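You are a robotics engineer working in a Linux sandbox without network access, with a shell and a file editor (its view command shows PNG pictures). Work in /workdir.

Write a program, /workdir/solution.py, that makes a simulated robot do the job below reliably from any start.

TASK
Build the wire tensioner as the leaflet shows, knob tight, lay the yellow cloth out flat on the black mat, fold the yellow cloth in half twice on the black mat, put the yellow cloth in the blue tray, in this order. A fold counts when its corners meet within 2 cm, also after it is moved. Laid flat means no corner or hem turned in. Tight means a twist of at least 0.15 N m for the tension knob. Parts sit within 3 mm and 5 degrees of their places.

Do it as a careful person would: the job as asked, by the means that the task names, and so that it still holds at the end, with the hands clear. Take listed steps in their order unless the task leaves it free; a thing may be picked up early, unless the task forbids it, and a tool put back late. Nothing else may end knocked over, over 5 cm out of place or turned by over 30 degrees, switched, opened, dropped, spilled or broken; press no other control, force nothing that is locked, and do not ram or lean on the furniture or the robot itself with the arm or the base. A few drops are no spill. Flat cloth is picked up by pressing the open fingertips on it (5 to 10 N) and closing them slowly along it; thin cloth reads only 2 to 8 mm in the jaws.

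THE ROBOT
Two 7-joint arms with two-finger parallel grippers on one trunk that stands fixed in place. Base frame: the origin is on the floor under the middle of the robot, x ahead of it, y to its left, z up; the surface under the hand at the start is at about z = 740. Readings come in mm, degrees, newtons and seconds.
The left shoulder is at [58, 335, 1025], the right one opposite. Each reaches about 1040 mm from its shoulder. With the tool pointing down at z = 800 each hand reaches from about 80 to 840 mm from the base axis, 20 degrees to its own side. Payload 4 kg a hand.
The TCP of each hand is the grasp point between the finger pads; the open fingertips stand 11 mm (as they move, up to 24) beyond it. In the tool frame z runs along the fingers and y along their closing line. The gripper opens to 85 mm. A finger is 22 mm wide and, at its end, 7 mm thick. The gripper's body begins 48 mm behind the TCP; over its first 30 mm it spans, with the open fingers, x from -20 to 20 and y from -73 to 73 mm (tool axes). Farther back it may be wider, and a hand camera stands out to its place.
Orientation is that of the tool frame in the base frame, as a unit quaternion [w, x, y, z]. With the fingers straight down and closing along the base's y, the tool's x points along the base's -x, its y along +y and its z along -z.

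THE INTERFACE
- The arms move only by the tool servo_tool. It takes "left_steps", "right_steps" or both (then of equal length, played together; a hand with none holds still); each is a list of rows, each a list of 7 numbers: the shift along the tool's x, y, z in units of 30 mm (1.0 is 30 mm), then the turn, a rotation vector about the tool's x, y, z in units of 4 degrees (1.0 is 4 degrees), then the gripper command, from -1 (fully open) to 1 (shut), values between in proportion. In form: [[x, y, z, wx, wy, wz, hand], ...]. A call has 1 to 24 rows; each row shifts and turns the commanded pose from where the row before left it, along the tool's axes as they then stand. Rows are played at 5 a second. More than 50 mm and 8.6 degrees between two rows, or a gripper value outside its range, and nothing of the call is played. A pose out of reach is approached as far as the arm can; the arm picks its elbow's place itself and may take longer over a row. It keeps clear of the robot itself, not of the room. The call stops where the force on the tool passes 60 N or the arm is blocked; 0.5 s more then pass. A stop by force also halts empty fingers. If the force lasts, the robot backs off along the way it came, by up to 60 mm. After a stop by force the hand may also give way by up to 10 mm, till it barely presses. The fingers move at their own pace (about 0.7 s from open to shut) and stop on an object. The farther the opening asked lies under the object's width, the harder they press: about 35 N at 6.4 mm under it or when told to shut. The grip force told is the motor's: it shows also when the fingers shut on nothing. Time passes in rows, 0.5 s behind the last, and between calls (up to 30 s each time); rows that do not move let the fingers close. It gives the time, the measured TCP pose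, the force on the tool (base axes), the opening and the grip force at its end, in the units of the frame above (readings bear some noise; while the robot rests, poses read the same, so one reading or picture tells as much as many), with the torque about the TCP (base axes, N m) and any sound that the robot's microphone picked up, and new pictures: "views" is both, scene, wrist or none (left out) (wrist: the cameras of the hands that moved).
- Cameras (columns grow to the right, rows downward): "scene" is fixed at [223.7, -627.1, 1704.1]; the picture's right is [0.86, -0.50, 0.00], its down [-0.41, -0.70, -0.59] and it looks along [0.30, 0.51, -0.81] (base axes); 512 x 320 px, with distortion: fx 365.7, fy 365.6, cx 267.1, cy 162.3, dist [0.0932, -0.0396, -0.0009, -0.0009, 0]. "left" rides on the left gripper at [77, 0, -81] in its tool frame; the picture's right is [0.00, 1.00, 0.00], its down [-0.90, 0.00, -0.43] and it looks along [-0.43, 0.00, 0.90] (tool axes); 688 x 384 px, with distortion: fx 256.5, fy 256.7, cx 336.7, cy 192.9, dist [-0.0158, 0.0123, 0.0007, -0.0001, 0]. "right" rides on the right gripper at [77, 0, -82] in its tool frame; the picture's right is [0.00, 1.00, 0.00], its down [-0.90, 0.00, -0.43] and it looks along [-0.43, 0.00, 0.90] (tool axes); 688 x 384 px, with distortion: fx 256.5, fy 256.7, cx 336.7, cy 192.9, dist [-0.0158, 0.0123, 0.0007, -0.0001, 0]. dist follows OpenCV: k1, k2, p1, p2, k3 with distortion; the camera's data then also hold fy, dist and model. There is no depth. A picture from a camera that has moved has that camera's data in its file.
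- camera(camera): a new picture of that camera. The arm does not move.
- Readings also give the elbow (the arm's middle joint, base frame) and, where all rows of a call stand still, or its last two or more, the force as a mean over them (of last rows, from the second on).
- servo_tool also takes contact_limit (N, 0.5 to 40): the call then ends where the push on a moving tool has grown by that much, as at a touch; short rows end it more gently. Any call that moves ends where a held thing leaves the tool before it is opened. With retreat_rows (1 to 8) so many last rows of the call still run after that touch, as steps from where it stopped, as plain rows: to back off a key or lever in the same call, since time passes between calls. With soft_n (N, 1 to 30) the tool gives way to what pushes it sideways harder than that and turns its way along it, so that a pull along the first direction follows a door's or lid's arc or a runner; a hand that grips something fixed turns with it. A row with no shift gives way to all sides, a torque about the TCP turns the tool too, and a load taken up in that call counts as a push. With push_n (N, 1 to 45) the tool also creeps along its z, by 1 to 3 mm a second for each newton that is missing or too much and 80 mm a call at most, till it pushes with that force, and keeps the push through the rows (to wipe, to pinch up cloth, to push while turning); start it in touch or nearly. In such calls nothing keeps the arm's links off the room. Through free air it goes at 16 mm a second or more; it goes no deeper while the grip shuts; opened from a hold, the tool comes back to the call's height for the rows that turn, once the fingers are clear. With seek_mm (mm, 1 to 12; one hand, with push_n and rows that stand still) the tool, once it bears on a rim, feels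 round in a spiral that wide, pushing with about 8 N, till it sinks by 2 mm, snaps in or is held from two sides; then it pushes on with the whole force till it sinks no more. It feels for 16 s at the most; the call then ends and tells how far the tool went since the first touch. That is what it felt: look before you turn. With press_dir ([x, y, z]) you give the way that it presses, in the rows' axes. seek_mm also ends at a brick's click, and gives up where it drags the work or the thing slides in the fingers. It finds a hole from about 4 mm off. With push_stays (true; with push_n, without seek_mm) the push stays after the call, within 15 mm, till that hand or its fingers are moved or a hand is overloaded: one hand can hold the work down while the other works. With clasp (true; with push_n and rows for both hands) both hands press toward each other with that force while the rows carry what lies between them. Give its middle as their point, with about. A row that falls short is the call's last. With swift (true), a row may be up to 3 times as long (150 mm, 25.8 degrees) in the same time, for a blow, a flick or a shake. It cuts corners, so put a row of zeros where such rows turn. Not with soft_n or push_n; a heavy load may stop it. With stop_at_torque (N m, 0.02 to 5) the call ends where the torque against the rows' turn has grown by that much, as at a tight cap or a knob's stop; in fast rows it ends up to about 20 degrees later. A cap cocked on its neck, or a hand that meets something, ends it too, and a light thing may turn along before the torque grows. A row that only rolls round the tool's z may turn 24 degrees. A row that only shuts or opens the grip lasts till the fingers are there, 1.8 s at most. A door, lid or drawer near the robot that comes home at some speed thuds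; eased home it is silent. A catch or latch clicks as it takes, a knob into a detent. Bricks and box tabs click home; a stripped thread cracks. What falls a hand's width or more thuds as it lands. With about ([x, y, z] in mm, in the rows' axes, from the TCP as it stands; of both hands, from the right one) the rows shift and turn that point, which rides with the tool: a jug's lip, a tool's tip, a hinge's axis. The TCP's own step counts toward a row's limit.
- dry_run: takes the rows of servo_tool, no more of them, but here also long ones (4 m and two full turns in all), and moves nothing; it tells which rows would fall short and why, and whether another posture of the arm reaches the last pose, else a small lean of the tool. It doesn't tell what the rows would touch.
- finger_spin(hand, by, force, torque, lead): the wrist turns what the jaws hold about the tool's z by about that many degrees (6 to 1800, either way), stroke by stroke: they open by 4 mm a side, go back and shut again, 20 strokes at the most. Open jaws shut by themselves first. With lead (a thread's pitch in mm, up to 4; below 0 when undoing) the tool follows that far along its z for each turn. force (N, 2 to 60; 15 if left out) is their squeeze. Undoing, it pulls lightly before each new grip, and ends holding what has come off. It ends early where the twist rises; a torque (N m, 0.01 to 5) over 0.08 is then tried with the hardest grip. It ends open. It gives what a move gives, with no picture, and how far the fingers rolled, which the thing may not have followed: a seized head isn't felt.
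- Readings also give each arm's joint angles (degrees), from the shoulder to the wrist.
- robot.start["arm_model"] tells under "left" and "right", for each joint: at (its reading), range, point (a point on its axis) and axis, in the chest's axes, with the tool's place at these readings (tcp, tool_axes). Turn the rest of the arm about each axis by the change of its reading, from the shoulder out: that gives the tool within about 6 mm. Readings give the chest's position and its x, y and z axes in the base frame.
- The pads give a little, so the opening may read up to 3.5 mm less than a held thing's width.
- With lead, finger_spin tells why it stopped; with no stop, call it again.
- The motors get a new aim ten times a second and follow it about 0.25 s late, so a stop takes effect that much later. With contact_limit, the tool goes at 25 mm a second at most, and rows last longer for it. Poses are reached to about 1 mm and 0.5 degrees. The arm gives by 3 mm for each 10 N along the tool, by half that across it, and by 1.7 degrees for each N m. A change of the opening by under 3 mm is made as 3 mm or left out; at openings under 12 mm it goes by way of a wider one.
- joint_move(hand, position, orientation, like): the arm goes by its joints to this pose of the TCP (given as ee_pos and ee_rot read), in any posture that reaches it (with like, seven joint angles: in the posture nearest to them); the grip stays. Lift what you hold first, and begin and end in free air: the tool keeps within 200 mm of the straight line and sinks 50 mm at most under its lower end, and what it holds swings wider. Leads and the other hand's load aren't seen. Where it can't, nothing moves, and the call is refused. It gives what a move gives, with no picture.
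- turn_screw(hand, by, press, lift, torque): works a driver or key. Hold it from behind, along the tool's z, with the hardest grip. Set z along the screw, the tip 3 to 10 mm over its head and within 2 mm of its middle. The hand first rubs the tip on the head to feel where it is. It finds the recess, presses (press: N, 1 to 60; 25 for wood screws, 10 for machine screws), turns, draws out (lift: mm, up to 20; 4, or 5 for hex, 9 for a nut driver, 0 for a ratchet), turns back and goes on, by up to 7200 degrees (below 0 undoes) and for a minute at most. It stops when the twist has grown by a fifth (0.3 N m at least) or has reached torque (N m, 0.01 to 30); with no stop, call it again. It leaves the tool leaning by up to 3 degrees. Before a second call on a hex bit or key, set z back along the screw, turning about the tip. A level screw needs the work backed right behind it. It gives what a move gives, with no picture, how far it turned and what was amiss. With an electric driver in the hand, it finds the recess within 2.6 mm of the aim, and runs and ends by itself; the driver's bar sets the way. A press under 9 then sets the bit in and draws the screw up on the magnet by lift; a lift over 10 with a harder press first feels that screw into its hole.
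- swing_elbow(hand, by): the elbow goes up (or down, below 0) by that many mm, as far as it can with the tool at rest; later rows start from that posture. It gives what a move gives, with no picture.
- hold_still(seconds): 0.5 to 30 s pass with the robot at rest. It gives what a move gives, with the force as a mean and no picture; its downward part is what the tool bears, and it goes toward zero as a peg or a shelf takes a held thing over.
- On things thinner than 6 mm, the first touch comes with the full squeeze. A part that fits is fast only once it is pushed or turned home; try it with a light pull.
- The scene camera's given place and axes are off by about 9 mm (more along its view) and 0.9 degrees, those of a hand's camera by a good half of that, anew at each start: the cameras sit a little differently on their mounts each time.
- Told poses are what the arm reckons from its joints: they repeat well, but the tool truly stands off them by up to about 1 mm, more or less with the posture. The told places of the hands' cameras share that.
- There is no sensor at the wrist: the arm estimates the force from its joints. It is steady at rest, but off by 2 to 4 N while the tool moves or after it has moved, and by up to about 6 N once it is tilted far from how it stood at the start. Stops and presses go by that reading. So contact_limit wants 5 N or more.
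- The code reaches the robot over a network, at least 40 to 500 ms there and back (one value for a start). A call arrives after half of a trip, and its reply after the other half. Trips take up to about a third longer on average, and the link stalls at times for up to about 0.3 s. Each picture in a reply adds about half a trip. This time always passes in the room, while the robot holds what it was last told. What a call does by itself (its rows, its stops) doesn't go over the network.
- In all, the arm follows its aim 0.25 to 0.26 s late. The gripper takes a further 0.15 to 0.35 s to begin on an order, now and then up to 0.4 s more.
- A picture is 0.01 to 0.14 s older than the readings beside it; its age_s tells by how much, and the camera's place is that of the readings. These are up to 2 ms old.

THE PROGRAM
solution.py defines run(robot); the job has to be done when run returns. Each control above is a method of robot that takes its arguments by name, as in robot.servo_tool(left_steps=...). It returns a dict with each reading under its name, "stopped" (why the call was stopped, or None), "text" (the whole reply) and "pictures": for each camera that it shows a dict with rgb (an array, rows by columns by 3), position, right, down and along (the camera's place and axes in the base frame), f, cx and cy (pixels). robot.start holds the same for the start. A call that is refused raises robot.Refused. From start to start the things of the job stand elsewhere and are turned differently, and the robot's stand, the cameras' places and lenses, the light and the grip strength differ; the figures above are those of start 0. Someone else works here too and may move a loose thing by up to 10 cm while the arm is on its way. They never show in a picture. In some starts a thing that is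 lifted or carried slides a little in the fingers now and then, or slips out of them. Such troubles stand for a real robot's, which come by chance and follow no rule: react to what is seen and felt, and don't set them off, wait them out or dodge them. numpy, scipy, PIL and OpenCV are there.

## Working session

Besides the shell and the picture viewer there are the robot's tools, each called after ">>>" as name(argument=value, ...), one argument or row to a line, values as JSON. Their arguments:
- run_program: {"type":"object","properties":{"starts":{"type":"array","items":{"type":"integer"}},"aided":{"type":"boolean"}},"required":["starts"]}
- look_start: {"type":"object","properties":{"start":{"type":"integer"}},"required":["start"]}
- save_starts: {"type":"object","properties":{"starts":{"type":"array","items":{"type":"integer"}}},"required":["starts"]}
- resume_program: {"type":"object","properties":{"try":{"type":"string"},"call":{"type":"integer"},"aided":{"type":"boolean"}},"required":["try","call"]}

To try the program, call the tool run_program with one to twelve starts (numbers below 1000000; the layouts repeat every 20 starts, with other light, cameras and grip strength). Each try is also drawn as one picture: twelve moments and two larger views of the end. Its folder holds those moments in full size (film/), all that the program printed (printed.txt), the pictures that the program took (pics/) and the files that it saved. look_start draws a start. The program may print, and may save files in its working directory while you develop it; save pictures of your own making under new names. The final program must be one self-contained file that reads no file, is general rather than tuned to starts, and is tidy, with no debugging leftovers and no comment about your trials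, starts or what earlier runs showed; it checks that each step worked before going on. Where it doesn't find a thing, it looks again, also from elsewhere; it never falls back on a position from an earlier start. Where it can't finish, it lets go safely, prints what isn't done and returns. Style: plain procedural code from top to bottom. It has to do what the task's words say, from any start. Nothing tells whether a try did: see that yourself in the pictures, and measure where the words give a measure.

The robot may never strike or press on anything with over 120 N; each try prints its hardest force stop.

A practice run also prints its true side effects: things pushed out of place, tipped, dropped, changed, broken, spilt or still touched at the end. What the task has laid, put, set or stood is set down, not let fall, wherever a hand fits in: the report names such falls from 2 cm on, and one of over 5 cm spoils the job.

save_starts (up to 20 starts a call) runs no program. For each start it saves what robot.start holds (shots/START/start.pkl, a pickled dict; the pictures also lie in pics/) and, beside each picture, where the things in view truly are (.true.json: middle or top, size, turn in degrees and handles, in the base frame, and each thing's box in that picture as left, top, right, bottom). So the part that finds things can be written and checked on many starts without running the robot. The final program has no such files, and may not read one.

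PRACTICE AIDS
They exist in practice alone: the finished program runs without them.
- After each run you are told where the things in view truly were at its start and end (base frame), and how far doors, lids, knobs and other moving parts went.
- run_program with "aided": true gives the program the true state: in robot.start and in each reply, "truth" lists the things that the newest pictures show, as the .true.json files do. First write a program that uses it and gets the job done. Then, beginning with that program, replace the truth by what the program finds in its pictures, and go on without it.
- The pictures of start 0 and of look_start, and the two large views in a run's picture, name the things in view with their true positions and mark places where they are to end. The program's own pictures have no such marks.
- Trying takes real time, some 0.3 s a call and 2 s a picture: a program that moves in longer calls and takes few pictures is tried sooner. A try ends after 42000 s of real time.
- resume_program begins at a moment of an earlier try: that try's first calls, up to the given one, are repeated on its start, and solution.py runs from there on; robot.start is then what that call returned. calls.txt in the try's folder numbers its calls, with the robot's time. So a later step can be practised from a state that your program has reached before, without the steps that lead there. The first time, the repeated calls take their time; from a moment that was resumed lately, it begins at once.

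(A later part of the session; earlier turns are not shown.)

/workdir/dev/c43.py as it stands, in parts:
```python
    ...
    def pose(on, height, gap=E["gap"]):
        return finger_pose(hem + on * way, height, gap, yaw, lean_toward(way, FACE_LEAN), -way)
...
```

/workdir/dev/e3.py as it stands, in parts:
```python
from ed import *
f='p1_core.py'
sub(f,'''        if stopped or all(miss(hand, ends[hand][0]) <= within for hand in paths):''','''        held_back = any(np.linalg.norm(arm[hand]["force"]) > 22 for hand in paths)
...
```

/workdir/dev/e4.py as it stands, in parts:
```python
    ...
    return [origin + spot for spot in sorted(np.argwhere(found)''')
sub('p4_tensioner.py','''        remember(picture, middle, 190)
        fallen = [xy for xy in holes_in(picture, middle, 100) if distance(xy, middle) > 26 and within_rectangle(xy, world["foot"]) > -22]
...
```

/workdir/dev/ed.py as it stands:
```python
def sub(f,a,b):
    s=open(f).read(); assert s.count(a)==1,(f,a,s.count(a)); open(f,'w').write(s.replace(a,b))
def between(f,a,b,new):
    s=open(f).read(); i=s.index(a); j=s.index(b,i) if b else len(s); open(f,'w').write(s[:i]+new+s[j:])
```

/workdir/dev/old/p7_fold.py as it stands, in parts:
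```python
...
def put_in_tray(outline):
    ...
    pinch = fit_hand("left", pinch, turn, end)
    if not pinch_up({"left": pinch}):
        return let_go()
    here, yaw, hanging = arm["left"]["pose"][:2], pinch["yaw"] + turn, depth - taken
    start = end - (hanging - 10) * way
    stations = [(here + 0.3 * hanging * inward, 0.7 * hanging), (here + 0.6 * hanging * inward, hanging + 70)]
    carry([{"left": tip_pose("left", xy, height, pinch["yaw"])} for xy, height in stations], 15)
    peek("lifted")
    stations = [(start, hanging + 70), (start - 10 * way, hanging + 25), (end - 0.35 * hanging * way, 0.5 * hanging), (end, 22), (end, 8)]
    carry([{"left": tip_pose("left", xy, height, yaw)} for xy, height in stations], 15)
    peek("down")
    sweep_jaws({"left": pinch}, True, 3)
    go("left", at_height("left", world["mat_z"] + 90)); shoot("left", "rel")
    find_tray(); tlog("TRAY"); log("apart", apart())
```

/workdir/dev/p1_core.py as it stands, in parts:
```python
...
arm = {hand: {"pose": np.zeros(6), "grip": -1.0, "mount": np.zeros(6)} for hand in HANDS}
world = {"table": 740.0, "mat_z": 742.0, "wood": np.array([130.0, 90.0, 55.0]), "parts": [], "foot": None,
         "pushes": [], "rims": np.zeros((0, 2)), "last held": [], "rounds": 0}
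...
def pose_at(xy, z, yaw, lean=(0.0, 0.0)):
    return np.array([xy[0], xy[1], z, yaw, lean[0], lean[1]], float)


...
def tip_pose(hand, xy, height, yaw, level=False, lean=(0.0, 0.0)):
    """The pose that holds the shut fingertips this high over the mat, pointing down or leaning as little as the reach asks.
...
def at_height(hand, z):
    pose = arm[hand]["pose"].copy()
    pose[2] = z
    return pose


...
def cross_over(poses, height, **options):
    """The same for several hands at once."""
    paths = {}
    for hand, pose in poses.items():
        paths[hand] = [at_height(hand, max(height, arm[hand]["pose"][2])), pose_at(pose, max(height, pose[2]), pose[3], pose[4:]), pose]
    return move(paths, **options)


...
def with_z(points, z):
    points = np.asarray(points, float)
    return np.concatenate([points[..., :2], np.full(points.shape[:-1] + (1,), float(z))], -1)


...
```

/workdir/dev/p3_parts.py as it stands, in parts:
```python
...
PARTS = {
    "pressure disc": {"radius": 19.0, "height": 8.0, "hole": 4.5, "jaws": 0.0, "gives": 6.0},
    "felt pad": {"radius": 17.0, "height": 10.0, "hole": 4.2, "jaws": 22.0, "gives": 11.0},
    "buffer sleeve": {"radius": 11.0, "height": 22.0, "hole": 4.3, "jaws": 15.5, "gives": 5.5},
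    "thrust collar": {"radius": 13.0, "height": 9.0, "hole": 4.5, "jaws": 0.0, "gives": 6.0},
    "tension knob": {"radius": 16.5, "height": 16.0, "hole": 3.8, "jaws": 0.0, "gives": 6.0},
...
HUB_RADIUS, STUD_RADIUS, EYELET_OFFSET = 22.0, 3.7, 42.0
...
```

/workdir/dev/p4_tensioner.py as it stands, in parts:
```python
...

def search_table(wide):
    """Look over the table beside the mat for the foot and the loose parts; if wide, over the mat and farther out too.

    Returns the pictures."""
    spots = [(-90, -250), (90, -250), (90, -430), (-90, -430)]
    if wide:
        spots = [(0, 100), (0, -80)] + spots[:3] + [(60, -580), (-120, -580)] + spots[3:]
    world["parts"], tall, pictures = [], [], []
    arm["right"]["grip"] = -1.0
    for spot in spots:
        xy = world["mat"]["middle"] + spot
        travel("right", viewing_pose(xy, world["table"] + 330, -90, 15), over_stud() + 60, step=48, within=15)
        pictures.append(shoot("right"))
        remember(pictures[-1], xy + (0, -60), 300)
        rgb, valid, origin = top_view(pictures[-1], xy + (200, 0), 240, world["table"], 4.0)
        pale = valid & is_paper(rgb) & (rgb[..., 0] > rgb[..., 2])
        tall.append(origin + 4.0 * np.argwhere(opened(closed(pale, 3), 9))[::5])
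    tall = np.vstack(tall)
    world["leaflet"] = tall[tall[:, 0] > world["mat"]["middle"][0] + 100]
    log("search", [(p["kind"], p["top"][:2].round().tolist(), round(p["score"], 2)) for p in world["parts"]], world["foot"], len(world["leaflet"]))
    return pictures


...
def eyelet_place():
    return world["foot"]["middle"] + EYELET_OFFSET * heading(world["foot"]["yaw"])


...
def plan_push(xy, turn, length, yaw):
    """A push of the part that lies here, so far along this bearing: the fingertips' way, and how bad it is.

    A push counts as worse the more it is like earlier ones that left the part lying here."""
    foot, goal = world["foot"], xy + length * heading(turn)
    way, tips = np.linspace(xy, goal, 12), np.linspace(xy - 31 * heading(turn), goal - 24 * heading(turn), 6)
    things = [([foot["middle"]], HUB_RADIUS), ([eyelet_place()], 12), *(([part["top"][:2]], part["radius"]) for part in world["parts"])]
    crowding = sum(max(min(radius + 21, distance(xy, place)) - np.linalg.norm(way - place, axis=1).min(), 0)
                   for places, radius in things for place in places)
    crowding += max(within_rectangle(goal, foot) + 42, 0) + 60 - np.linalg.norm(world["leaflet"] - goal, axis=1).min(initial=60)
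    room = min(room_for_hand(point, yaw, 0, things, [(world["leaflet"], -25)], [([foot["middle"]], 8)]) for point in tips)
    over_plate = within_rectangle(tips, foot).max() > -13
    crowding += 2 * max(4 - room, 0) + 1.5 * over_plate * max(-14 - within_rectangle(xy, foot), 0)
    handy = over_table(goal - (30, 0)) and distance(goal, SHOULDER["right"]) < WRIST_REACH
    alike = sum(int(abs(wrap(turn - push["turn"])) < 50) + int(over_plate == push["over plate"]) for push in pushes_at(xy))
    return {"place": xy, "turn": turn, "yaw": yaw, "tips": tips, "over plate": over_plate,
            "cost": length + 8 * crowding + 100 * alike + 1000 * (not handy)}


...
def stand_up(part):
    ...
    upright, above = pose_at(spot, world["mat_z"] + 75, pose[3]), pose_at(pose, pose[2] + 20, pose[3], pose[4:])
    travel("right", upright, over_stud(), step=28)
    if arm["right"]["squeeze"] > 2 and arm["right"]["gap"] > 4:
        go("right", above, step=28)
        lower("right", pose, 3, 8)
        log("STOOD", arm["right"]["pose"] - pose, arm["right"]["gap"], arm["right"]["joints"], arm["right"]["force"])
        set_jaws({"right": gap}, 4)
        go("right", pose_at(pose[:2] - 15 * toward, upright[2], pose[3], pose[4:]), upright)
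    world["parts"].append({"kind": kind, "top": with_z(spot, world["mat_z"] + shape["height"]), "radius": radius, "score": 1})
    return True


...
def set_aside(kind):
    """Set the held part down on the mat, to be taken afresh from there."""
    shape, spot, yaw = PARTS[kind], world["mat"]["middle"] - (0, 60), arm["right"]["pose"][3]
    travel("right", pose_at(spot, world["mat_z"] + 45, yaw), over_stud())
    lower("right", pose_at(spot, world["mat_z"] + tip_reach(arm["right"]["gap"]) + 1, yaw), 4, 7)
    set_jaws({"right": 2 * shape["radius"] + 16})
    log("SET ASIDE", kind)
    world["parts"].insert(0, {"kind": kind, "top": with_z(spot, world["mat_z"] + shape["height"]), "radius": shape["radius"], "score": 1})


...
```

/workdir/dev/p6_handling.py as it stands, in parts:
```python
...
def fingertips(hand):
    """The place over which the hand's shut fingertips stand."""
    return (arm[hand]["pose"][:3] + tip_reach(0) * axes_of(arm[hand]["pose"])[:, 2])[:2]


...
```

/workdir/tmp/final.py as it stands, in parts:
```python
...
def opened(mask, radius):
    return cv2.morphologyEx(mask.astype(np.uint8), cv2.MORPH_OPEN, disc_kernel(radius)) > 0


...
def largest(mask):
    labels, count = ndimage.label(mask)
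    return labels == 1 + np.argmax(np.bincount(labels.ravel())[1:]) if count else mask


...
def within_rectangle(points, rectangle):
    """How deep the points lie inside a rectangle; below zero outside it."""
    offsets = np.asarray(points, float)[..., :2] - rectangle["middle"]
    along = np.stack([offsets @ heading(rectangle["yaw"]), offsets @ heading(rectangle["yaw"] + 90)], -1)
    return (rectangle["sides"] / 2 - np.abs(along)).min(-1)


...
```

```bash
cd /workdir/dev; cp p?_*.py old/ctx23/; cat p7_fold.py p8_job.py
```

```text
# ---------------------------------------------------------------- folding the cloth

STRIP_TURN, SHEAR = 10.0, -9.3
FACE_LEAN = 44.0
LAND = (26.0, 33.5)
ARC = ((0.85, 65, 25, 85, 17, 20), (0.68, 88, 15, 88, 18, 55), (0.42, 102, 5, 92, 30, 90), (0.22, 66, 0, 98, 16, 90), (0.08, 28, 0, 102, 4, 90))
LEAD = 10
MEET = 17.0


def slide_off(hands, way):
    """Open the tilted jaws, the lower fingers staying where they are, and draw them back from the cloth."""
    steps = {}
    for hand in hands:
        upward = float(np.sign(axes_of(arm[hand]["pose"])[:2, 1] @ -way))
        rows = [(upward * 4, 0, 10), (upward * 4, 0, 18), (upward * 4, 0, 26)] + [(0, 0, 26)] * 2 + [(0, -8, 26)] * 8
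        steps[hand + "_steps"] = [[0.0, y / 30, z / 30, 0.0, 0.0, 0.0, grip_for(gap)] for y, z, gap in rows]
        arm[hand]["grip"] = grip_for(26)
    note(bot.servo_tool(**steps))


def corners_to_fold(outline):
    """The flat cloth's corners, named as they will lie once its long sides run from right to left."""
    return np.roll(corners_of(outline), int(full_sides(outline)[0] == LONG_SIDE), 0)


def shear_of(corners):
    """How far the far hem lies to the left of the near one."""
    return (corners[1:3].mean(0) - corners[[0, 3]].mean(0)) @ unit(corners[2:].sum(0) - corners[:2].sum(0))


def square_up(outline):
    """Stretch the flat cloth along a diagonal till it has the slight shear with which its layers will meet. Returns its outline.

    Some of the stretch springs back at once, and some when the cloth is lifted."""
    aim = SHEAR - 0.4 * shear_of(corners_to_fold(outline))
    for spring in (3, 8, 11):
        corners = corners_to_fold(outline)
        excess = shear_of(corners) - aim
        log("shear", round(shear_of(corners), 1), round(spring, 1), round(tshear(), 1), *flatness())
        if abs(excess) < 3:
            break
        ends = sorted(corners[[3, 1]] if excess > 0 else corners[[2, 0]], key=lambda end: -end[1])
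        outward = unit(ends[0] - ends[1])
        press_and_draw({hand: end - 20 * SIDE[hand] * outward for hand, end in zip(HANDS, ends)},
                       {hand: min(0.65 * abs(excess) + spring, 22) * SIDE[hand] * outward for hand in HANDS}, 12)
        outline = look_at_mat()
        tlog("VIEW")
        if outline is None:
            break
    else: log("shear", round(shear_of(corners_to_fold(outline)), 1), 0, round(tshear(), 1), *flatness())
    return outline


def first_fold(outline):
    """Pinch up the middles of the short hems and trail the doubled cloth down, its crease toward the robot."""
    corners = corners_to_fold(outline)
    middles = {"left": corners[2:].mean(0), "right": corners[:2].mean(0)}
    across = unit(middles["left"] - middles["right"])
    along = heading(bearing(across) - 90)
    pinches = {hand: dict(pinch_from(middle - 10 * SIDE[hand] * across - PINCH_GAP / 2 * along, along, 0.5),
                          yaw=90 * SIDE[hand] + bearing(along)) for hand, middle in middles.items()}
    if not pinch_up(pinches):
        return False
    _, half, _, yaws = held_pair()
    way, hanging, (mat_x, mat_y) = heading(180 + STRIP_TURN), SHORT_SIDE / 2 - 17, world["mat"]["middle"]
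    right_end = min(max(mat_y - 190, world["foot"]["middle"][1] + 120), mat_y + 185 - LONG_SIDE)
    end = np.array([max(440, mat_x - 140), right_end + LONG_SIDE / 2])
    stations = [pair_poses(end - back * way, half + 4, STRIP_TURN, height, yaws, height < 50, lean_toward(way, -tilt))
                for back, height, tilt in ((hanging + 30, hanging - 12, 12), (65, 45, 25), (30, 16, 25), (0, 5, 25))]
    if not lift_pair(end - (hanging + 100) * way, STRIP_TURN, hanging + 18, 4):
        return False
    tsee("hang")
    if not carry(stations, 22):
        return False
    slide_off(HANDS, way)
    return True


def free_corner(near, outward):
    """Look from outside at the left end of the doubled cloth. Returns its far corner, or None."""
    arm["left"]["grip"] = -1.0
    travel("left", viewing_pose(near + 110 * outward, world["table"] + 270, bearing(outward), 45), over_stud(), step=48, within=15)
    outline = cloth_in([shoot("left")], near, 150)
    return None if outline is None else outline[np.argmax(outline @ heading(bearing(outward) - 45))]


def slide_to_corner(corner, top, far):
    """Put the left hand's open jaws over the hem that rises from a corner to its top, slide down it and shut them near the corner.

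    Returns whether they hold both layers."""
    inward, yaw = heading(bearing(far) - 90), bearing(far) + 180
    foot = with_z(corner, world["mat_z"] + 3)
    hem, fingers = unit(top - foot), unit([*inward, -1 / np.tan(np.radians(FACE_LEAN))])
    closing = unit(np.cross(hem, fingers))
    axes = np.column_stack([np.cross(closing, fingers), closing, fingers])

    def on_hem(gap, depth=28):
        return pose_from(foot + 53 / hem[2] * hem - 12 * closing + (depth - tip_reach(gap)) * fingers, axes, yaw)

    def at_corner(gap):
        return finger_pose(corner - 22 * far + 24 * inward, 8, gap, yaw, lean_toward(inward, FACE_LEAN), -inward)

    arm["left"]["grip"] = grip_for(70)
    if not (go("left", on_hem(70, -65), on_hem(70, -30)) and go("left", on_hem(70), step=8)):
        log("under missed", on_hem(70), arm["left"]["pose"], arm["left"]["joints"])
        return False
    tlayers("under", "left")
    work_jaws("left", on_hem, [70, 60, 50, 40, 30, 30])
    if not go("left", at_corner(30), step=6):
        log("slide missed", at_corner(30), arm["left"]["pose"], arm["left"]["joints"])
        return False
    tlayers("slid", "left")
    work_jaws("left", at_corner, [30, 20, 10, 0, 0, 0])
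    tlayers("shut", "left")
    return 1.8 < arm["left"]["gap"] < 12


def take_corner(free, creased):
    """Raise the crease's left end with the right hand, so that the left hand can take the free corner by its faces.

    Returns whether it holds both layers there. If not, both hands have let go."""
    far = unit(free - creased)
    inward, yaw = heading(bearing(far) - 90), bearing(far) - 90
    spot, shift = creased + 12 * inward + 22 * far, 23 * far + 22 * inward
    raised = tip_pose("right", spot + shift, 105, yaw, lean=lean_toward(far, 22) + lean_toward(inward, -20))
    park("left")
    held = take_folded_edge("right", spot, far, yaw, 44, 2)
    if held and carry([{"right": raised}], 12) and arm["right"]["gap"] > 1.3:
        corner = free_corner(free - 30 * far - 20 * inward, -inward)
        tlayers("raised", None)
        if corner is not None and distance(corner, free) < 80:
            if slide_to_corner(corner, with_z(creased + shift + 22 * far, world["mat_z"] + 105), far):
                return True
            slide_off(["left"], -inward)
            park("left")
    if held:
        go("right", tip_pose("right", spot - 11 * far, 12, yaw), step=12)
    set_jaws({"right": 44})
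    return False


def corner_below(near, far, way):
    """The lower layers' far corner, as the left camera sees it past its fingers. If it does not show, it is under them."""
    yellow, _, places = yellow_in(shoot("left"), near, 75, world["mat_z"] + 2)
    points = places[largest(opened(yellow, 1) & ((places - fingertips("left")) @ way > 15) & (within_rectangle(places, world["mat"]) > -8))]
    log("below", near, len(points) and points[np.argmax(points @ (far + way))])
    return points[np.argmax(points @ (far + way))] if len(points) > 100 else fingertips("left") + LAND[0] * far


def lay_over(hand, way):
    """Open the jaws on a hem that stands up between them, and push it over with the finger that is behind it."""
    place, yaw, lean = fingertips(hand), arm[hand]["pose"][3], arm[hand]["pose"][4:]
    work_jaws(hand, lambda gap: finger_pose(place, 0.2 * gap, gap, yaw, lean, -way), [0, 10, 20, 30, 30])
    tlayers("opened", hand)
    go(hand, *(finger_pose(place + on * way, up, 30, yaw, lean, -way) for on, up in ((20, 27), (25, 70))), step=10)


def second_fold(outline):
    """Turn the left half of the doubled cloth over onto the right half, corner on corner. Returns whether it got there.

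    On the way the right hand swings round till both hold the cloth in one plane."""
    corners = corners_of(outline)
    world["bottom corner"] = corners[1]
    if not take_corner(corners[2], corners[3]):
        return False
    corner, far, span = corners[1], unit(corners[1] - corners[0]), distance(*corners[1:3]) - 40
    way, yaw = heading(bearing(far) - 90), bearing(far) + 180

    def over(share, height, lean, apart=104, higher=3, swing=90):
        spot = corner - LAND[0] * far - (LAND[1] + share * span) * way
        return {"left": tip_pose("left", spot, height, yaw, lean=lean_toward(way, lean)),
                "right": tip_pose("right", spot - apart * far + LEAD * way, height + higher, yaw - 270 - swing,
                                  lean=lean_toward(way, lean - 0.4 * (90 - swing)) + lean_toward(far, min(20 + swing / 4, 35)))}

    for stations in (ARC[:2], ARC[2:4], ARC[4:]):
        if not carry([over(*station) for station in stations], 15, ["left"]):
            return False
        corner = corner_below(corner, far, way)
        tlayers("arc", None)
    tlayers("over", None)
    if not carry([over(*ARC[-1]), over(0.017, 20, -8), over(0, 9, -12)], 9, ["left"]):
        return False
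    tlayers("both", "right")
    lay_over("right", way)
    park("right")
    world["bottom corner"] = corner_below(corner, far, way) - far + way
    tlayers("lean", None)
    lay_over("left", way)
    return True


def is_strip(outline):
    """Whether the outline is that of the cloth folded once, with no layer standing out from the other."""
    if outline is None:
        return False
    log("folded?", sides_of(outline) - (150, 340, 150, 340), round(area_of(outline) / 51000, 3))
    off = np.abs(sides_of(outline) - 2 * (SHORT_SIDE / 2, LONG_SIDE))
    return np.all(off < 2 * (12, 18)) and 0.43 < share_of(outline) < 0.6


def is_packet(outline, least):
    """Whether the outline is that of the cloth folded twice, and covers at least this share of the open cloth."""
    if outline is None:
        return False
    sides = cv2.minAreaRect(np.float32(outline))[1]
    log("packet?", np.round(sides), round(share_of(outline), 3))
    return 135 < min(sides) and max(sides) < 205 and least < share_of(outline) < 0.3


def corner_views(hand, corner, outward):
    """Three close pictures of a corner: one from straight above, and one aslant from outside each of its hems."""
    middle, side = middle_yaw(hand, corner), heading(bearing(outward) + 90)
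    yaw, pictures = middle + wrap(bearing(-outward) - middle), []
    arm[hand]["grip"] = 1.0
    for offset in (12 * outward, 95 * outward + 85 * side, 95 * outward - 85 * side):
        spots = [corner + share * offset - CAMERA_OFFSET * outward for share in (1, 0.85, 0.7, 0.5, 0.3, 0)]
        spot = next((xy for xy in spots if room_for_hand(xy, yaw, 0, [], tall_things()) > 12), spots[-1])
        travel(hand, pose_at(spot, world["table"] + 71, yaw), over_stud(), step=48)
        pictures.append(shoot(hand))
    return pictures


def hem_starts(picture, middle):
    """For the pixels round a middle, how clearly a hem runs from each both down to the left and down to the right."""
    shade = np.log(cv2.getRectSubPix(np.float32(picture["rgb"] @ [1, 0.5, 0]), (161, 161), tuple(middle)) + 15)
    dv, du, dvv, duv, duu = (ndimage.gaussian_filter(shade, 0.9, order) for order in ((1, 0), (0, 1), (2, 0), (1, 1), (0, 2)))
    du, dv = (slope - ndimage.median_filter(slope, 15) for slope in (du, dv))
    grain, clearest = np.median(np.abs(duu + dvv)[90:130, 60:100]) + 1e-4, {-1: 0, 1: 0}
    for side in clearest:
        for slant in range(22, 73, 5):
            v, u = heading(side * slant)
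            across = np.hypot(v * du - u * dv, 1.5 * (v * v * duu - 2 * u * v * duv + u * u * dvv))
            line = np.tanh(np.maximum(across - 2 * np.abs(u * du + v * dv) - grain, 0) / (3 * grain))
            ray = cv2.line(np.zeros((51, 51)), *(np.int32(16 * (25 + reach * np.array([u, v]))) for reach in (2, 24)), 1, shift=4)
            clearest[side] = np.maximum(clearest[side], cv2.filter2D(np.float32(line), -1, ray / ray.sum()))
    return np.minimum(*clearest.values())


def tips_seen(hand, corner, outward):
    """Look closely at a corner of the folded cloth. Returns the outermost tips there and, last, the top layer's."""
    centre = with_z(corner - 10 * outward, world["mat_z"])
    points, yellow, clear, rows = centre + np.moveaxis(np.mgrid[-45:45, -45:45, 0:45], 0, -1), True, 0, 0
    for picture in corner_views(hand, corner, outward):
        middle, pixels = project(picture, centre + (0, 0, 10)).round(), project(picture, points)
        red, _, blue = np.moveaxis(sample(blur(np.float32(picture["rgb"]), 0.6), pixels), -1, 0)
        yellow = yellow & (red - blue > 0.3 * (red + blue) + 6)
        clear = clear + sample(hem_starts(picture, middle), pixels - middle + 80) / 3
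        rows = rows + (pixels - middle)[..., 1] / 3
    ranks = [np.where(largest(yellow), points @ [*heading(bearing(outward) + turn), -0.25], -np.inf) for turn in (-30, 0, 30)]
    ranks.append(np.where(ndimage.binary_dilation(yellow, iterations=2) & (clear > 0.65), clear + 0.02 * rows, clear - 9))
    return points.reshape(-1, 3)[[np.argmax(rank) for rank in ranks]]


def spread_of(points):
    return np.linalg.norm(points[:, None] - points, axis=-1).max()


def pat(hand, corner, outward):
    """Brush the shut fingers outward just over a corner's raised tips and press them down."""
    press = fit_hand(hand, {"at": corner - 24 * outward, "line": bearing(outward), "gap": 0}, 0, corner - 90 * outward)
    if press and hover({hand: dict(press, at=corner - 90 * outward)}, 60):
        poses = [tip_pose(hand, corner - back * outward, height, press["yaw"]) for back, height in ((85, 28), (55, 19), (26, 16), (24, 2))]
        go(hand, *poses[:-1], step=8)
        lower(hand, poses[-1], 4, 6)
    else: log("no pat", press)


def settled_tips(hand, outline, which):
    """The tips at one of the folded cloth's corners, after a pat if they stand up, and the directions in which its hems run out."""
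    corners = corners_of(outline)
    outward = outward_at(corners, which)
    park(HANDS[hand == "left"])
    tips = tips_seen(hand, corners[which], outward)
    for _ in range(2):
        if spread_of(tips) > MEET - 3 and np.ptp(tips[:, 2]) > 8:
            tlayers("PAT%d" % spread_of(tips), None)
            pat(hand, tips[1, :2], outward)
            tips = tips_seen(hand, tips[1, :2], outward)
    tlayers("TIPS%d" % spread_of(tips), None)
    return tips, np.array([heading(bearing(outward) + turn) for turn in (45, -45)])


def ends_meet(outline):
    """Whether, at both ends of the cloth folded once, the upper layer's tip lies close to the outermost ones."""
    for hand, which in (("left", 2), ("right", 1)):
        tips = settled_tips(hand, outline, which)[0]
        log("END", hand, np.linalg.norm(tips - tips[-1], axis=1).max().round(1))
        if np.linalg.norm(tips - tips[-1], axis=1).max() > MEET:
            return False
    return True


def corners_meet(tips, hems):
    """Whether these tips lie close to each other and to the bottom corner, which the upper layers cover."""
    bottom = with_z(((tips[:, :2] @ hems.T).max(0) - world["covered"]) @ hems, tips[:, 2].min())
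    log("MET", apart()["max"], "seen", round(spread_of(tips), 1), "with bottom", round(spread_of(np.vstack([tips, bottom])), 1), "covered", world["covered"], "bottom err", tbottom(bottom, hems))
    return spread_of(np.vstack([tips, bottom])) < MEET


# ---------------------------------------------------------------- putting the cloth in the tray

OVERHANG = 34.0


def find_tray():
    """Look over the table for the blue tray, and then at it from straight above. Returns it and that picture."""
    arm["left"]["grip"] = -1.0
    for spot in ((-70, 370), (60, 480), (-140, 500), (60, 280), (0, 600)):
        xy = world["mat"]["middle"] + spot
        for _ in range(3):
            travel("left", viewing_pose(xy + (0, 70), world["table"] + 400, 90, 20), over_stud(), step=48, within=15)
            picture = shoot("left")
            tray = box_in(picture, "tray", xy, 360)
            log("tray", tray)
            if tray is None:
                break
            if distance(tray["middle"], xy) < 50:
                note_rim(tray)
                return tray, picture
            xy = tray["middle"]
    raise Trouble("the blue tray was not found")


def look_down_on(xy):
    """A picture from the left camera, from straight above a place near the table's edge."""
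    arm["left"]["grip"] = -1.0
    travel("left", viewing_pose(xy, world["table"] + 280, 60, 15), over_stud(), step=48, within=15)
    return shoot("left")


def find_edge():
    """The spot on the table's near edge, in front of the mat, at which the left hand has room to lean along that edge."""
    mat = world["mat"]
    ahead, left = heading(mat["yaw"]), heading(mat["yaw"] + 90)
    spot = mat["middle"] - mat["sides"][0] / 2 * ahead + min(15, 50 - mat["middle"][1]) * left
    picture = look_down_on(spot - 60 * left)
    places = spot - np.arange(6, 120, 0.5)[:, None, None] * ahead - np.arange(0, 120, 2)[:, None] * left
    red, _, blue = np.median(sample(np.float32(picture["rgb"]), project(picture, with_z(places, world["table"]))), axis=1).T
    beyond = red - blue < 0.6 * np.median((red - blue)[:20])
    log("edge", places[np.argmax(beyond), 0], (red - blue)[:80:6].round())
    if beyond[:20].any() or not beyond.any():
        raise Trouble("the table's edge was not found")
    edge = places[np.argmax(beyond), 0]
    world["rims"] = np.vstack([world["rims"], edge + np.arange(-300, 300, 5)[:, None] * left])
    return edge


def slide_to_edge(outline, which, edge):
    """Press the fingertips on the folded cloth near one of its corners and slide it till that corner juts out over the table's edge."""
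    corners, ahead = corners_of(outline), heading(world["mat"]["yaw"])
    hem = bearing(corners[which] - corners[which - 1])
    axes = np.array([heading(hem), heading(hem - 90)])
    corner = (outline[np.linalg.norm(outline - corners[which], axis=1) < 25] @ axes.T).max(0) @ axes
    turn = wrap(world["mat"]["yaw"] - 95 - hem)
    overhang = OVERHANG + 0.6 * world["covered"][1]
    spot, goal = corner + 81 * heading(hem + 130), edge - overhang * ahead + 81 * heading(hem + turn + 130)
    press = fit_hand("left", {"at": spot, "line": hem, "gap": 50}, turn, goal + 70 * ahead)
    if press and hover({"left": press}, 40):
        lower("left", tip_pose("left", spot, -4, press["yaw"], level=True), 5, 7)
        first = arm["left"]["pose"]
        last = pose_at(goal, first[2], first[3] + turn)
        follow({"left": [first] * 3 + [pose_at(0.2 * spot + 0.8 * goal, *last[2:4]), last]}, 18, push_n=6)
        DBG["far"] += turn; DBG["holder"] = "left"; tlayers("slid", "left")
    else: log("no slide", press)


def take_overhang(corner, edge):
    """Dip the lower finger beside the table's edge, bring it up under the corner that juts out and shut the jaws on its faces."""
    ahead, left, yaw = heading(world["mat"]["yaw"]), heading(world["mat"]["yaw"] + 90), world["mat"]["yaw"] + 180
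    hem = edge - 17.5 * ahead + ((corner - edge) @ left) * left

    def under(depth, height, gap=70):
        return finger_pose(hem + depth * left, height, gap, yaw, lean_toward(left, FACE_LEAN), -left)

    arm["left"]["grip"] = grip_for(70)
    if not travel("left", under(-18, 25), over_stud(), step=48):
        log("no dip", arm["left"]["pose"], arm["left"]["joints"])
        return False
    if lower("left", under(-18, -36), 5, 14) and miss("left", under(-18, -36)) > 12:
        log("dip stopped", arm["left"]["pose"], arm["left"]["force"])
        return False
    tlayers("down", "left")
    go("left", under(24, -36), step=6)
    tlayers("under", "left")
    go("left", under(33, 6), step=5)
    tlayers("up", "left")
    work_jaws("left", lambda gap: under(33, 6, gap), [70, 60, 50, 40, 30, 20, 10, 0, 0, 0])
    tlayers("shut", "left")
    return arm["left"]["gap"] > 2


def left_behind(edge):
    """Whether the left camera, looking in under the lifted corners, sees a layer still lying at the table's edge."""
    yellow = yellow_in(shoot("left"), edge + (12, 18), 9, world["mat_z"])[0]
    tlayers("behind%.2f" % yellow.mean(), None)
    return yellow.mean() > 0.5


def lay_in_tray(tray, edge):
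    """Let the folded cloth hang from its four corners and trail it down across the tray's floor. Returns whether it got there."""
    start, here, diagonal = fingertips("left"), arm["left"]["pose"], heading(world["mat"]["yaw"] + 40)
    places = [(start + on * diagonal, height) for on, height in ((24, 70), (65, 150), (110, 235))] + [(tray["middle"] + (50, -310), 235)]
    lifting = [{"left": tip_pose("left", xy, height, here[3], lean=here[4:])} for xy, height in places]
    if not carry(lifting[:1], 18) or left_behind(edge) or not carry(lifting[1:], 18):
        return False
    seen = box_in(shoot("left"), "tray", tray["middle"], 300)
    log("tray again", seen); tlayers("hang", None)
    if seen and distance(seen["middle"] + (0, 7), tray["middle"]) > 16:
        tray = dict(seen, middle=seen["middle"] + (0, 7))
    way, yaw, inward = heading(tray["yaw"] - 126), tray["yaw"] + 195, heading(tray["yaw"] + 105)
    end = tray["middle"] + 67 * heading(tray["yaw"] - 140)
    laying = [tip_pose("left", end - back * way, height, yaw, lean=lean_toward(inward, lean))
              for back, height, lean in ((160, 235, 55), (140, 172, 52), (70, 88, 46), (20, 30, 40), (0, 4, 37))]
    if not carry([{"left": pose} for pose in laying], 20):
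        return False
    tlayers("laid", "left")
    work_jaws("left", lambda gap: finger_pose(end, 0, gap, yaw, laying[-1][4:], -inward), [0, 8, 16, 24, 24])
    tlayers("opened", "left")
    go("left", arm["left"]["pose"] + [*(58 * heading(tray["yaw"] - 138)), 3, 0, 0, 0], step=6)
    tlayers("off", "left")
    return True


def put_in_tray(outline):
    """Take the folded cloth by its free corners at the table's edge and lay it in the tray. Returns whether it got there."""
    park("right")
    tray, edge = find_tray()[0], find_edge()
    slide_to_edge(outline, 1, edge)
    for _ in range(3):
        outline = cloth_in([look_down_on(edge)], edge, 260)
        tlayers("over", None)
        if outline is None or distance(corners_of(outline)[0], edge) > 120:
            break
        corner = corners_of(outline)[0]
        log("corner", corner - edge)
        if ((outline - edge) @ heading(world["mat"]["yaw"])).min() > 0:
            slide_to_edge(outline, 0, edge)
        elif take_overhang(corner, edge):
            return lay_in_tray(tray, edge)
        else:
            slide_off(["left"], heading(world["mat"]["yaw"] - 90))
    return False


# ---------------------------------------------------------------- the job

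ATTEMPTS = 10


def after(step, outline):
    """Do a step on the cloth and set down what is still held if it fails. Returns the cloth's outline on the mat."""
    if not step(outline):
        log("FAIL", step.__name__)
        let_go()
    return look_at_mat()


def fold_twice(outline):
    """Fold the flat cloth twice. Returns its outline, or None if a fold has come out badly."""
    outline = square_up(outline)
    if outline is None or share_of(outline) < 0.9:
        return None
    outline = after(first_fold, outline)
    peek("FOLD1", outline)
    if not (is_strip(outline) and ends_meet(outline)):
        return None
    for _ in range(3):
        if is_strip(outline):
            world["last held"] = [corners_of(outline)[[0, 3]].mean(0)]
            outline = after(second_fold, outline)
            peek("FOLD2", outline)
    if not is_packet(outline, 0.238):
        return None
    tips, hems = settled_tips("right", outline, 1)
    world["covered"] = ((tips[:, :2] - world["bottom corner"]) @ hems.T).max(0)
    return outline if corners_meet(tips, hems) else None


def lies_in_tray():
    """Whether the cloth lies in the tray with its corners together."""
    tray, picture = find_tray()
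    outline = cloth_in([picture], tray["middle"], 200, 4)
    peek("TRAY", outline)
    log("inside", outline is not None and round(within_rectangle(outline, tray).min()))
    return is_packet(outline, 0.213) and within_rectangle(outline, tray).min() > -6 and corners_meet(*settled_tips("left", outline, 0))


def do_job(left_to_do):
    """Do the steps in their order, and keep the list of those that are not done."""
    survey()
    build_tensioner()
    del left_to_do[0]
    log("BUILT")
    fetch_cloth()
    cloth_steps = list(left_to_do)
    for _ in range(ATTEMPTS):
        left_to_do[:] = cloth_steps
        outline = lay_flat()
        log("FLAT")
        del left_to_do[0]
        outline = fold_twice(outline)
        if outline is not None and put_in_tray(outline) and lies_in_tray():
            left_to_do.clear()
            return
        let_go()
    raise Trouble("the cloth's corners did not stay together")


def run(robot):
    global bot
    bot = robot
    begin(robot)
    note(robot.start)
    note_cameras(robot.start)
    left_to_do = ["build the tensioner", "lay the cloth out flat", "fold the cloth twice", "put the cloth in the tray"]
    try:
        do_job(left_to_do)
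    except (Trouble, robot.Refused) as reason:
        print("Not done: %s (%s)." % (", ".join(left_to_do), reason))
        log("TROUBLE", reason)
        let_go()
    for hand in HANDS:
        park(hand)
    log("DONE", left_to_do)
```

```bash
cd /workdir/dev; cat strip.py; cat mk.sh; awk 'length>135 {print FNR": "$0}' ../tmp/final.py | cut -c1-100
```

```text
# strip.py [out]: the production file, without any debugging statement
import ast, glob, sys, re
DEBUG = {"log", "tlog", "tsee", "tlayers", "name_layers", "peek", "both", "begin", "shoot", "closeups", "tear", "snap", "name_ear"}
src = "".join(open(f).read() for f in sorted(glob.glob("/workdir/dev/p[0-9]*.py")))
def debug(n):
    if isinstance(n, ast.Expr) and isinstance(n.value, ast.Call) and getattr(n.value.func, "id", None) in DEBUG: return True
    return isinstance(n, ast.If) and all(map(debug, n.body + n.orelse))
drop = set()
for n in ast.walk(ast.parse(src)):
    if isinstance(n, ast.stmt) and debug(n): drop |= set(range(n.lineno, n.end_lineno + 1))
out = "".join(l for k, l in enumerate(src.splitlines(True), 1) if k not in drop)
tree = ast.parse(out)
import builtins
loads = [n.id for n in ast.walk(tree) if isinstance(n, ast.Name) and isinstance(n.ctx, ast.Load)]
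defs = {n.name for n in ast.walk(tree) if isinstance(n, (ast.FunctionDef, ast.ClassDef))} | {n.id for n in ast.walk(tree) if isinstance(n, ast.Name) and isinstance(n.ctx, ast.Store)}
args = {n.arg for n in ast.walk(tree) if isinstance(n, ast.arg)} | {(a.asname or a.name) for n in ast.walk(tree) if isinstance(n, (ast.Import, ast.ImportFrom)) for a in n.names} | {n.name for n in ast.walk(tree) if isinstance(n, ast.ExceptHandler)}
print("undefined:", sorted(set(loads) - defs - args - set(dir(builtins))))
print("unused:", sorted(defs - set(loads) - {"run", "_"}))
for f in ast.walk(tree):
    if isinstance(f, ast.FunctionDef):
        used = {n.id for n in ast.walk(f) if isinstance(n, ast.Name) and isinstance(n.ctx, ast.Load)}
        own = {a.arg for a in f.args.args} | {n.id for n in ast.walk(f) if isinstance(n, ast.Name) and isinstance(n.ctx, ast.Store)}
        if own - used - {"_", "bot"}: print("unused in", f.name, own - used - {"_", "bot"})
print("long lines:", [k for k, l in enumerate(out.splitlines(), 1) if len(l) > 135], "lines", out.count("\n"))
open(sys.argv[1] if len(sys.argv) > 1 else "/workdir/tmp/final.py", "w").write(out)
#!/bin/bash
cd /workdir/dev; cat p[0-9]*.py dbg.py "$@" > ../solution.py; python3 -m py_compile ../solution.py; date
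224:         paths[hand] = [at_height(hand, max(height, arm[hand]["pose"][2])), pose_at(pose, max(he
925:     things = [([foot["middle"]], HUB_RADIUS), ([eyelet_place()], 12), *(([part["top"][:2]], par
1055:     world["parts"].insert(0, {"kind": kind, "top": with_z(spot, world["mat_z"] + shape["height
1723:     return {hand: tip_pose(hand, middle + half * heading(turn + 90 * SIDE[hand]), height, yaws
2013: ARC = ((0.85, 65, 25, 85, 17, 20), (0.68, 88, 15, 88, 18, 55), (0.42, 102, 5, 92, 30, 90), (0.
2143:     points = places[largest(opened(yellow, 1) & ((places - fingertips("left")) @ way > 15) & (
2252:         poses = [tip_pose(hand, corner - back * outward, height, press["yaw"]) for back, heigh
2332:     """Press the fingertips on the folded cloth near one of its corners and slide it till that
2376:     places = [(start + on * diagonal, height) for on, height in ((24, 70), (65, 150), (110, 23
```

```bash
cd /workdir/dev; grep -n "def pair_poses" -A5 p6_handling.py; python3 - <<'E'
from ed import *
sub('p1_core.py','''        paths[hand] = [at_height(hand, max(height, arm[hand]["pose"][2])), pose_at(pose, max(height, pose[2]), pose[3], pose[4:]), pose]
''','''        risen = at_height(hand, max(height, arm[hand]["pose"][2]))
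        paths[hand] = [risen, pose_at(pose, max(height, pose[2]), pose[3], pose[4:]), pose]
''')
f='p4_tensioner.py'
sub(f,'''    things = [([foot["middle"]], HUB_RADIUS), ([eyelet_place()], 12), *(([part["top"][:2]], part["radius"]) for part in world["parts"])]
''','''    things = [([foot["middle"]], HUB_RADIUS), ([eyelet_place()], 12)]
    things += [([part["top"][:2]], part["radius"]) for part in world["parts"]]
''')
sub(f,'''    world["parts"].append({"kind": kind, "top": with_z(spot, world["mat_z"] + shape["height"]), "radius": radius, "score": 1})
''','''    note_on_mat(kind, spot)
''')
sub(f,'''    world["parts"].insert(0, {"kind": kind, "top": with_z(spot, world["mat_z"] + shape["height"]), "radius": shape["radius"], "score": 1})
''','''    note_on_mat(kind, spot)
''')
sub(f,'''def search_table(wide):''','''def note_on_mat(kind, xy):
    """Add a part that was set down on the mat to the list of loose parts, as the next to be taken."""
    top = with_z(xy, world["mat_z"] + PARTS[kind]["height"])
    world["parts"].insert(0, {"kind": kind, "top": top, "radius": PARTS[kind]["radius"], "score": 1})


def search_table(wide):''')
f='p7_fold.py'
between(f,'STRIP_TURN, SHEAR =','\n\ndef slide_off','''STRIP_TURN = 10.0       # how far the cloth folded once lies turned on the mat
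SHEAR = -9.3            # how far its far hem should lie to the left of the near one before that fold
FACE_LEAN = 44.0        # the tool's lean when it takes layers by their faces
LANDING = (26.0, 33.5)  # where the left fingertips land, inward from the two hems of the lower layers
MEET = 17.0             # the most that corners may seem to lie apart

# The second fold's stations: the share of the way still to go, the left hand's height and lean, and how far
# the right hand is nearer the robot, higher and swung round.
ARC = ((0.85, 65, 25, 85, 17, 20),
       (0.68, 88, 15, 88, 18, 55),
       (0.42, 102, 5, 92, 30, 90),
       (0.22, 66, 0, 98, 16, 90),
       (0.08, 28, 0, 102, 4, 90))
''')
s=open(f).read().replace('LAND[','LANDING[').replace('LEAD * way','10 * way'); open(f,'w').write(s)
sub(f,'''    points = places[largest(opened(yellow, 1) & ((places - fingertips("left")) @ way > 15) & (within_rectangle(places, world["mat"]) > -8))]
''','''    ahead = ((places - fingertips("left")) @ way > 15) & (within_rectangle(places, world["mat"]) > -8)
    points = places[largest(opened(yellow, 1) & ahead)]
''')
sub(f,'''        poses = [tip_pose(hand, corner - back * outward, height, press["yaw"]) for back, height in ((85, 28), (55, 19), (26, 16), (24, 2))]
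''','''        poses = [tip_pose(hand, corner - back * outward, height, press["yaw"])
                 for back, height in ((85, 28), (55, 19), (26, 16), (24, 2))]
''')
sub(f,'''"""Press the fingertips on the folded cloth near one of its corners and slide it till that corner juts out over the table's edge."""''','''"""Press the fingertips on the folded cloth near a corner and slide it till that corner juts out over the table's edge."""''')
sub(f,'''(110, 235))] + [(tray["middle"] + (50, -310), 235)]
''','''(110, 235))]
    places.append((tray["middle"] + (50, -310), 235))
''')
E
cat p5_cloth.py
```

```text
310:def pair_poses(middle, half, turn, height, yaws, level=False, lean=(0.0, 0.0)):
311-    """Poses for both hands, half this far to either side of a middle; unturned, the left one lies toward +y."""
312-    return {hand: tip_pose(hand, middle + half * heading(turn + 90 * SIDE[hand]), height, yaws[hand] + turn, level, lean) for hand in HANDS}
313-
314-
315-def held_pair():


# ---------------------------------------------------------------- seeing the cloth

LONG_SIDE, SHORT_SIDE = 340.0, 300.0


def yellow_in(picture, centre, half, z):
    """Where a top view shows the cloth's colour, where it is well clear of the fingers, and the place of each of its pixels."""
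    rgb, valid, origin = top_view(picture, centre, half, z)
    places = origin + np.moveaxis(np.indices(valid.shape), 0, -1)
    red, green, blue = np.moveaxis(blur(rgb, 0.7) + 4, -1, 0)
    wood = world["wood"] + 4
    yellower = green - blue * wood[1] / wood[2]
    yellow = (yellower > 0.08 * green) & (ndimage.maximum_filter(yellower, 5) > 0.2 * green) & (green - blue > 15)
    warm = (red - blue > 0.25 * red) & (red - blue > 15) & (within_rectangle(places, world["mat"]) > 5)
    past_blur = red - blue > 0.35 * ndimage.maximum_filter(red - blue, 5)
    return (yellow | warm) & past_blur & (red > green), valid, places


def cloth_in(pictures, centre, half, height=1.0):
    """The outline of the cloth, each spot taken from the nearest camera that sees it; None if there is hardly any."""
    yellow, nearest = False, np.inf
    for picture in pictures:
        seen, valid, places = yellow_in(picture, centre, half, world["mat_z"] + height)
        away = np.where(valid, np.linalg.norm(places - picture["position"][:2], axis=-1), np.inf)
        yellow, nearest = np.where(away < nearest, seen, yellow), np.minimum(away, nearest)
    patch = largest(closed(opened(yellow, 1), 3))
    return outline_of(patch, places[0, 0]) if patch.sum() > 2500 else None


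def area_of(outline):
    return cv2.contourArea(np.float32(outline))


def share_of(outline):
    """How much of the open cloth's area the outline takes in."""
    return area_of(outline) / LONG_SIDE / SHORT_SIDE


def outline_of(patch, origin):
    """Points a millimetre apart round a patch, anticlockwise."""
    points = max(cv2.findContours(np.uint8(patch), cv2.RETR_EXTERNAL, cv2.CHAIN_APPROX_NONE)[0], key=len)[:, 0, ::-1]
    points = ndimage.gaussian_filter1d(points + origin, 1.5, axis=0, mode="wrap")
    if cv2.contourArea(np.float32(points), oriented=True) < 0:
        points = points[::-1]
    points = np.vstack([points, points[:1]])
    run = np.append(0, np.cumsum(np.linalg.norm(np.diff(points, axis=0), axis=1)))
    return np.column_stack([np.interp(np.arange(0, run[-1], 1.0), run, points[:, k]) for k in (0, 1)])


def tips_of(outline, span=22):
    """The places that are pointed over this span, each with how much it looks like a corner of the cloth lying flat (0 to 1)."""
    ahead, behind = np.roll(outline, -span, 0) - outline, np.roll(outline, span, 0) - outline
    angles = np.degrees(np.angle((behind @ [1, 1j]) / (ahead @ [1, 1j]))) % 360
    tips = []
    for index in np.flatnonzero((angles < 130) & (angles == ndimage.minimum_filter1d(angles, 2 * span + 1, mode="wrap"))):
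        sides, middles, crooked = [], [], 0.0
        for way in (1, -1):
            points = outline.take(index + way * np.arange(span - 17, span + 23), 0, mode="wrap")
            _, spread, axes = np.linalg.svd(points - points.mean(0), full_matrices=False)
            sides.append(axes[0] * np.sign(axes[0] @ (points[-1] - points[0])))
            middles.append(points.mean(0))
            crooked += spread[1] / np.sqrt(len(points))
        angle = (bearing(sides[1]) - bearing(sides[0])) % 360
        run = np.linalg.lstsq(np.column_stack([sides[0], -sides[1]]), middles[1] - middles[0], rcond=None)[0]
        blunt = np.linalg.norm(outline - middles[0] - run[0] * sides[0], axis=1).min()
        doubt = (max(angle - 95, 0) / 15) ** 2 + (max(80 - angle, 0) / 50) ** 2 + (max(blunt - 2, 0) / 8) ** 2 + (crooked / 3) ** 2
        tips.append({"at": outline[index], "index": index, "angle": angle, "blunt": blunt, "score": 1 / (1 + doubt),
                     "inward": unit(unit(ahead[index]) + unit(behind[index]))})
    return tips


def all_tips_of(outline):
    """The outline's sharp tips, and its blunt ones where no sharp one is near."""
    sharp = tips_of(outline)
    return sharp + [tip for tip in tips_of(outline, 70) if all(distance(tip["at"], other["at"]) > 50 for other in sharp)]


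def stretch_of(outline, first, last):
    """The outline from one tip on to another."""
    return outline.take(first["index"] + np.arange((last["index"] - first["index"]) % len(outline) + 1), 0, mode="wrap")


def inward_of(stretch):
    """The direction from a stretch of outline into the cloth."""
    return heading(bearing(stretch[-1] - stretch[0]) + 90)


def corners_of(outline):
    """The four outermost points of an outline that is taken for a rectangle: near right, far right, far left, near left."""
    angle = wrap(cv2.minAreaRect(np.float32(outline))[2], 90)
    return np.array([outline[np.argmax(outline @ heading(angle - 135 + 90 * k))] for k in range(4)])


def sides_of(outline):
    """The distances between those corners: right, far, left and near side."""
    corners = corners_of(outline)
    return np.linalg.norm(np.roll(corners, -1, 0) - corners, axis=1)


def full_sides(outline):
    """The cloth's own depth and width as it lies."""
    sides = sides_of(outline)
    return np.array((LONG_SIDE, SHORT_SIDE) if sides[0] + sides[2] > sides[1] + sides[3] else (SHORT_SIDE, LONG_SIDE))


def lacking_of(outline):
    """How much shorter each side is than the cloth's own."""
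    return np.tile(full_sides(outline), 2) - sides_of(outline)


def corners_show(outline, blunt):
    """Whether all four corners are square and no blunter than this."""
    tips = [tip for tip in tips_of(outline) if 65 < tip["angle"] < 112 and tip["blunt"] < blunt]
    return all(any(distance(tip["at"], corner) < 8 for tip in tips) for corner in corners_of(outline))


def outward_at(corners, k):
    return -unit(unit(corners[k - 1] - corners[k]) + unit(corners[k - 3] - corners[k]))


def corner_end(outline, near, outward):
    """The middle of the outline's end in this direction near a place, and how much of a square corner is missing there."""
    away = np.linalg.norm(outline - near, axis=1)
    points, side = outline[away < away.min() + 60], heading(bearing(outward) + 90)
    reach = (points @ outward).max()
    across = points[points @ outward > reach - 7] @ side
    return reach * outward + (across.min() + across.max()) / 2 * side, np.ptp(across) / 2 - 7


def deepest_dent(outline):
    """How far the outline draws in from the lines between its corners."""
    frame = np.float32(corners_of(outline))
    return max(cv2.pointPolygonTest(frame, (float(x), float(y)), True) for x, y in outline[::3])


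def lies_flat(outline, slack=12):
    """Whether the outline is that of the whole cloth, with every corner and every hem out."""
    log("flat?", lacking_of(outline), corners_show(outline, 6), round(deepest_dent(outline), 1), round(area_of(outline) / LONG_SIDE / SHORT_SIDE, 3), [round(t["blunt"], 1) for t in tips_of(outline)])
    return corners_show(outline, 7) and lacking_of(outline).max() < slack and deepest_dent(outline) < 13 and share_of(outline) > 0.955


def on_mat(outline):
    return within_rectangle(outline, world["mat"]).min() > -2


def look_at_mat():
    """Look down on the mat with both hands. Returns the cloth's outline, or None."""
    poses = {}
    for hand in HANDS:
        arm[hand]["grip"] = -1.0
        xy = (min(world["mat"]["middle"][0], 560), world["mat"]["middle"][1] + 10 + 100 * SIDE[hand])
        poses[hand] = viewing_pose(xy, world["table"] + 380, 90 * SIDE[hand], 10)
    if not cross_over(poses, over_stud(), step=48, within=15) or any(map(contorted, HANDS)):
        for hand in HANDS:
            park(hand)
        cross_over(poses, over_stud(), step=48, within=15)
    return cloth_in([shoot(hand) for hand in HANDS], world["mat"]["middle"], 330)
```

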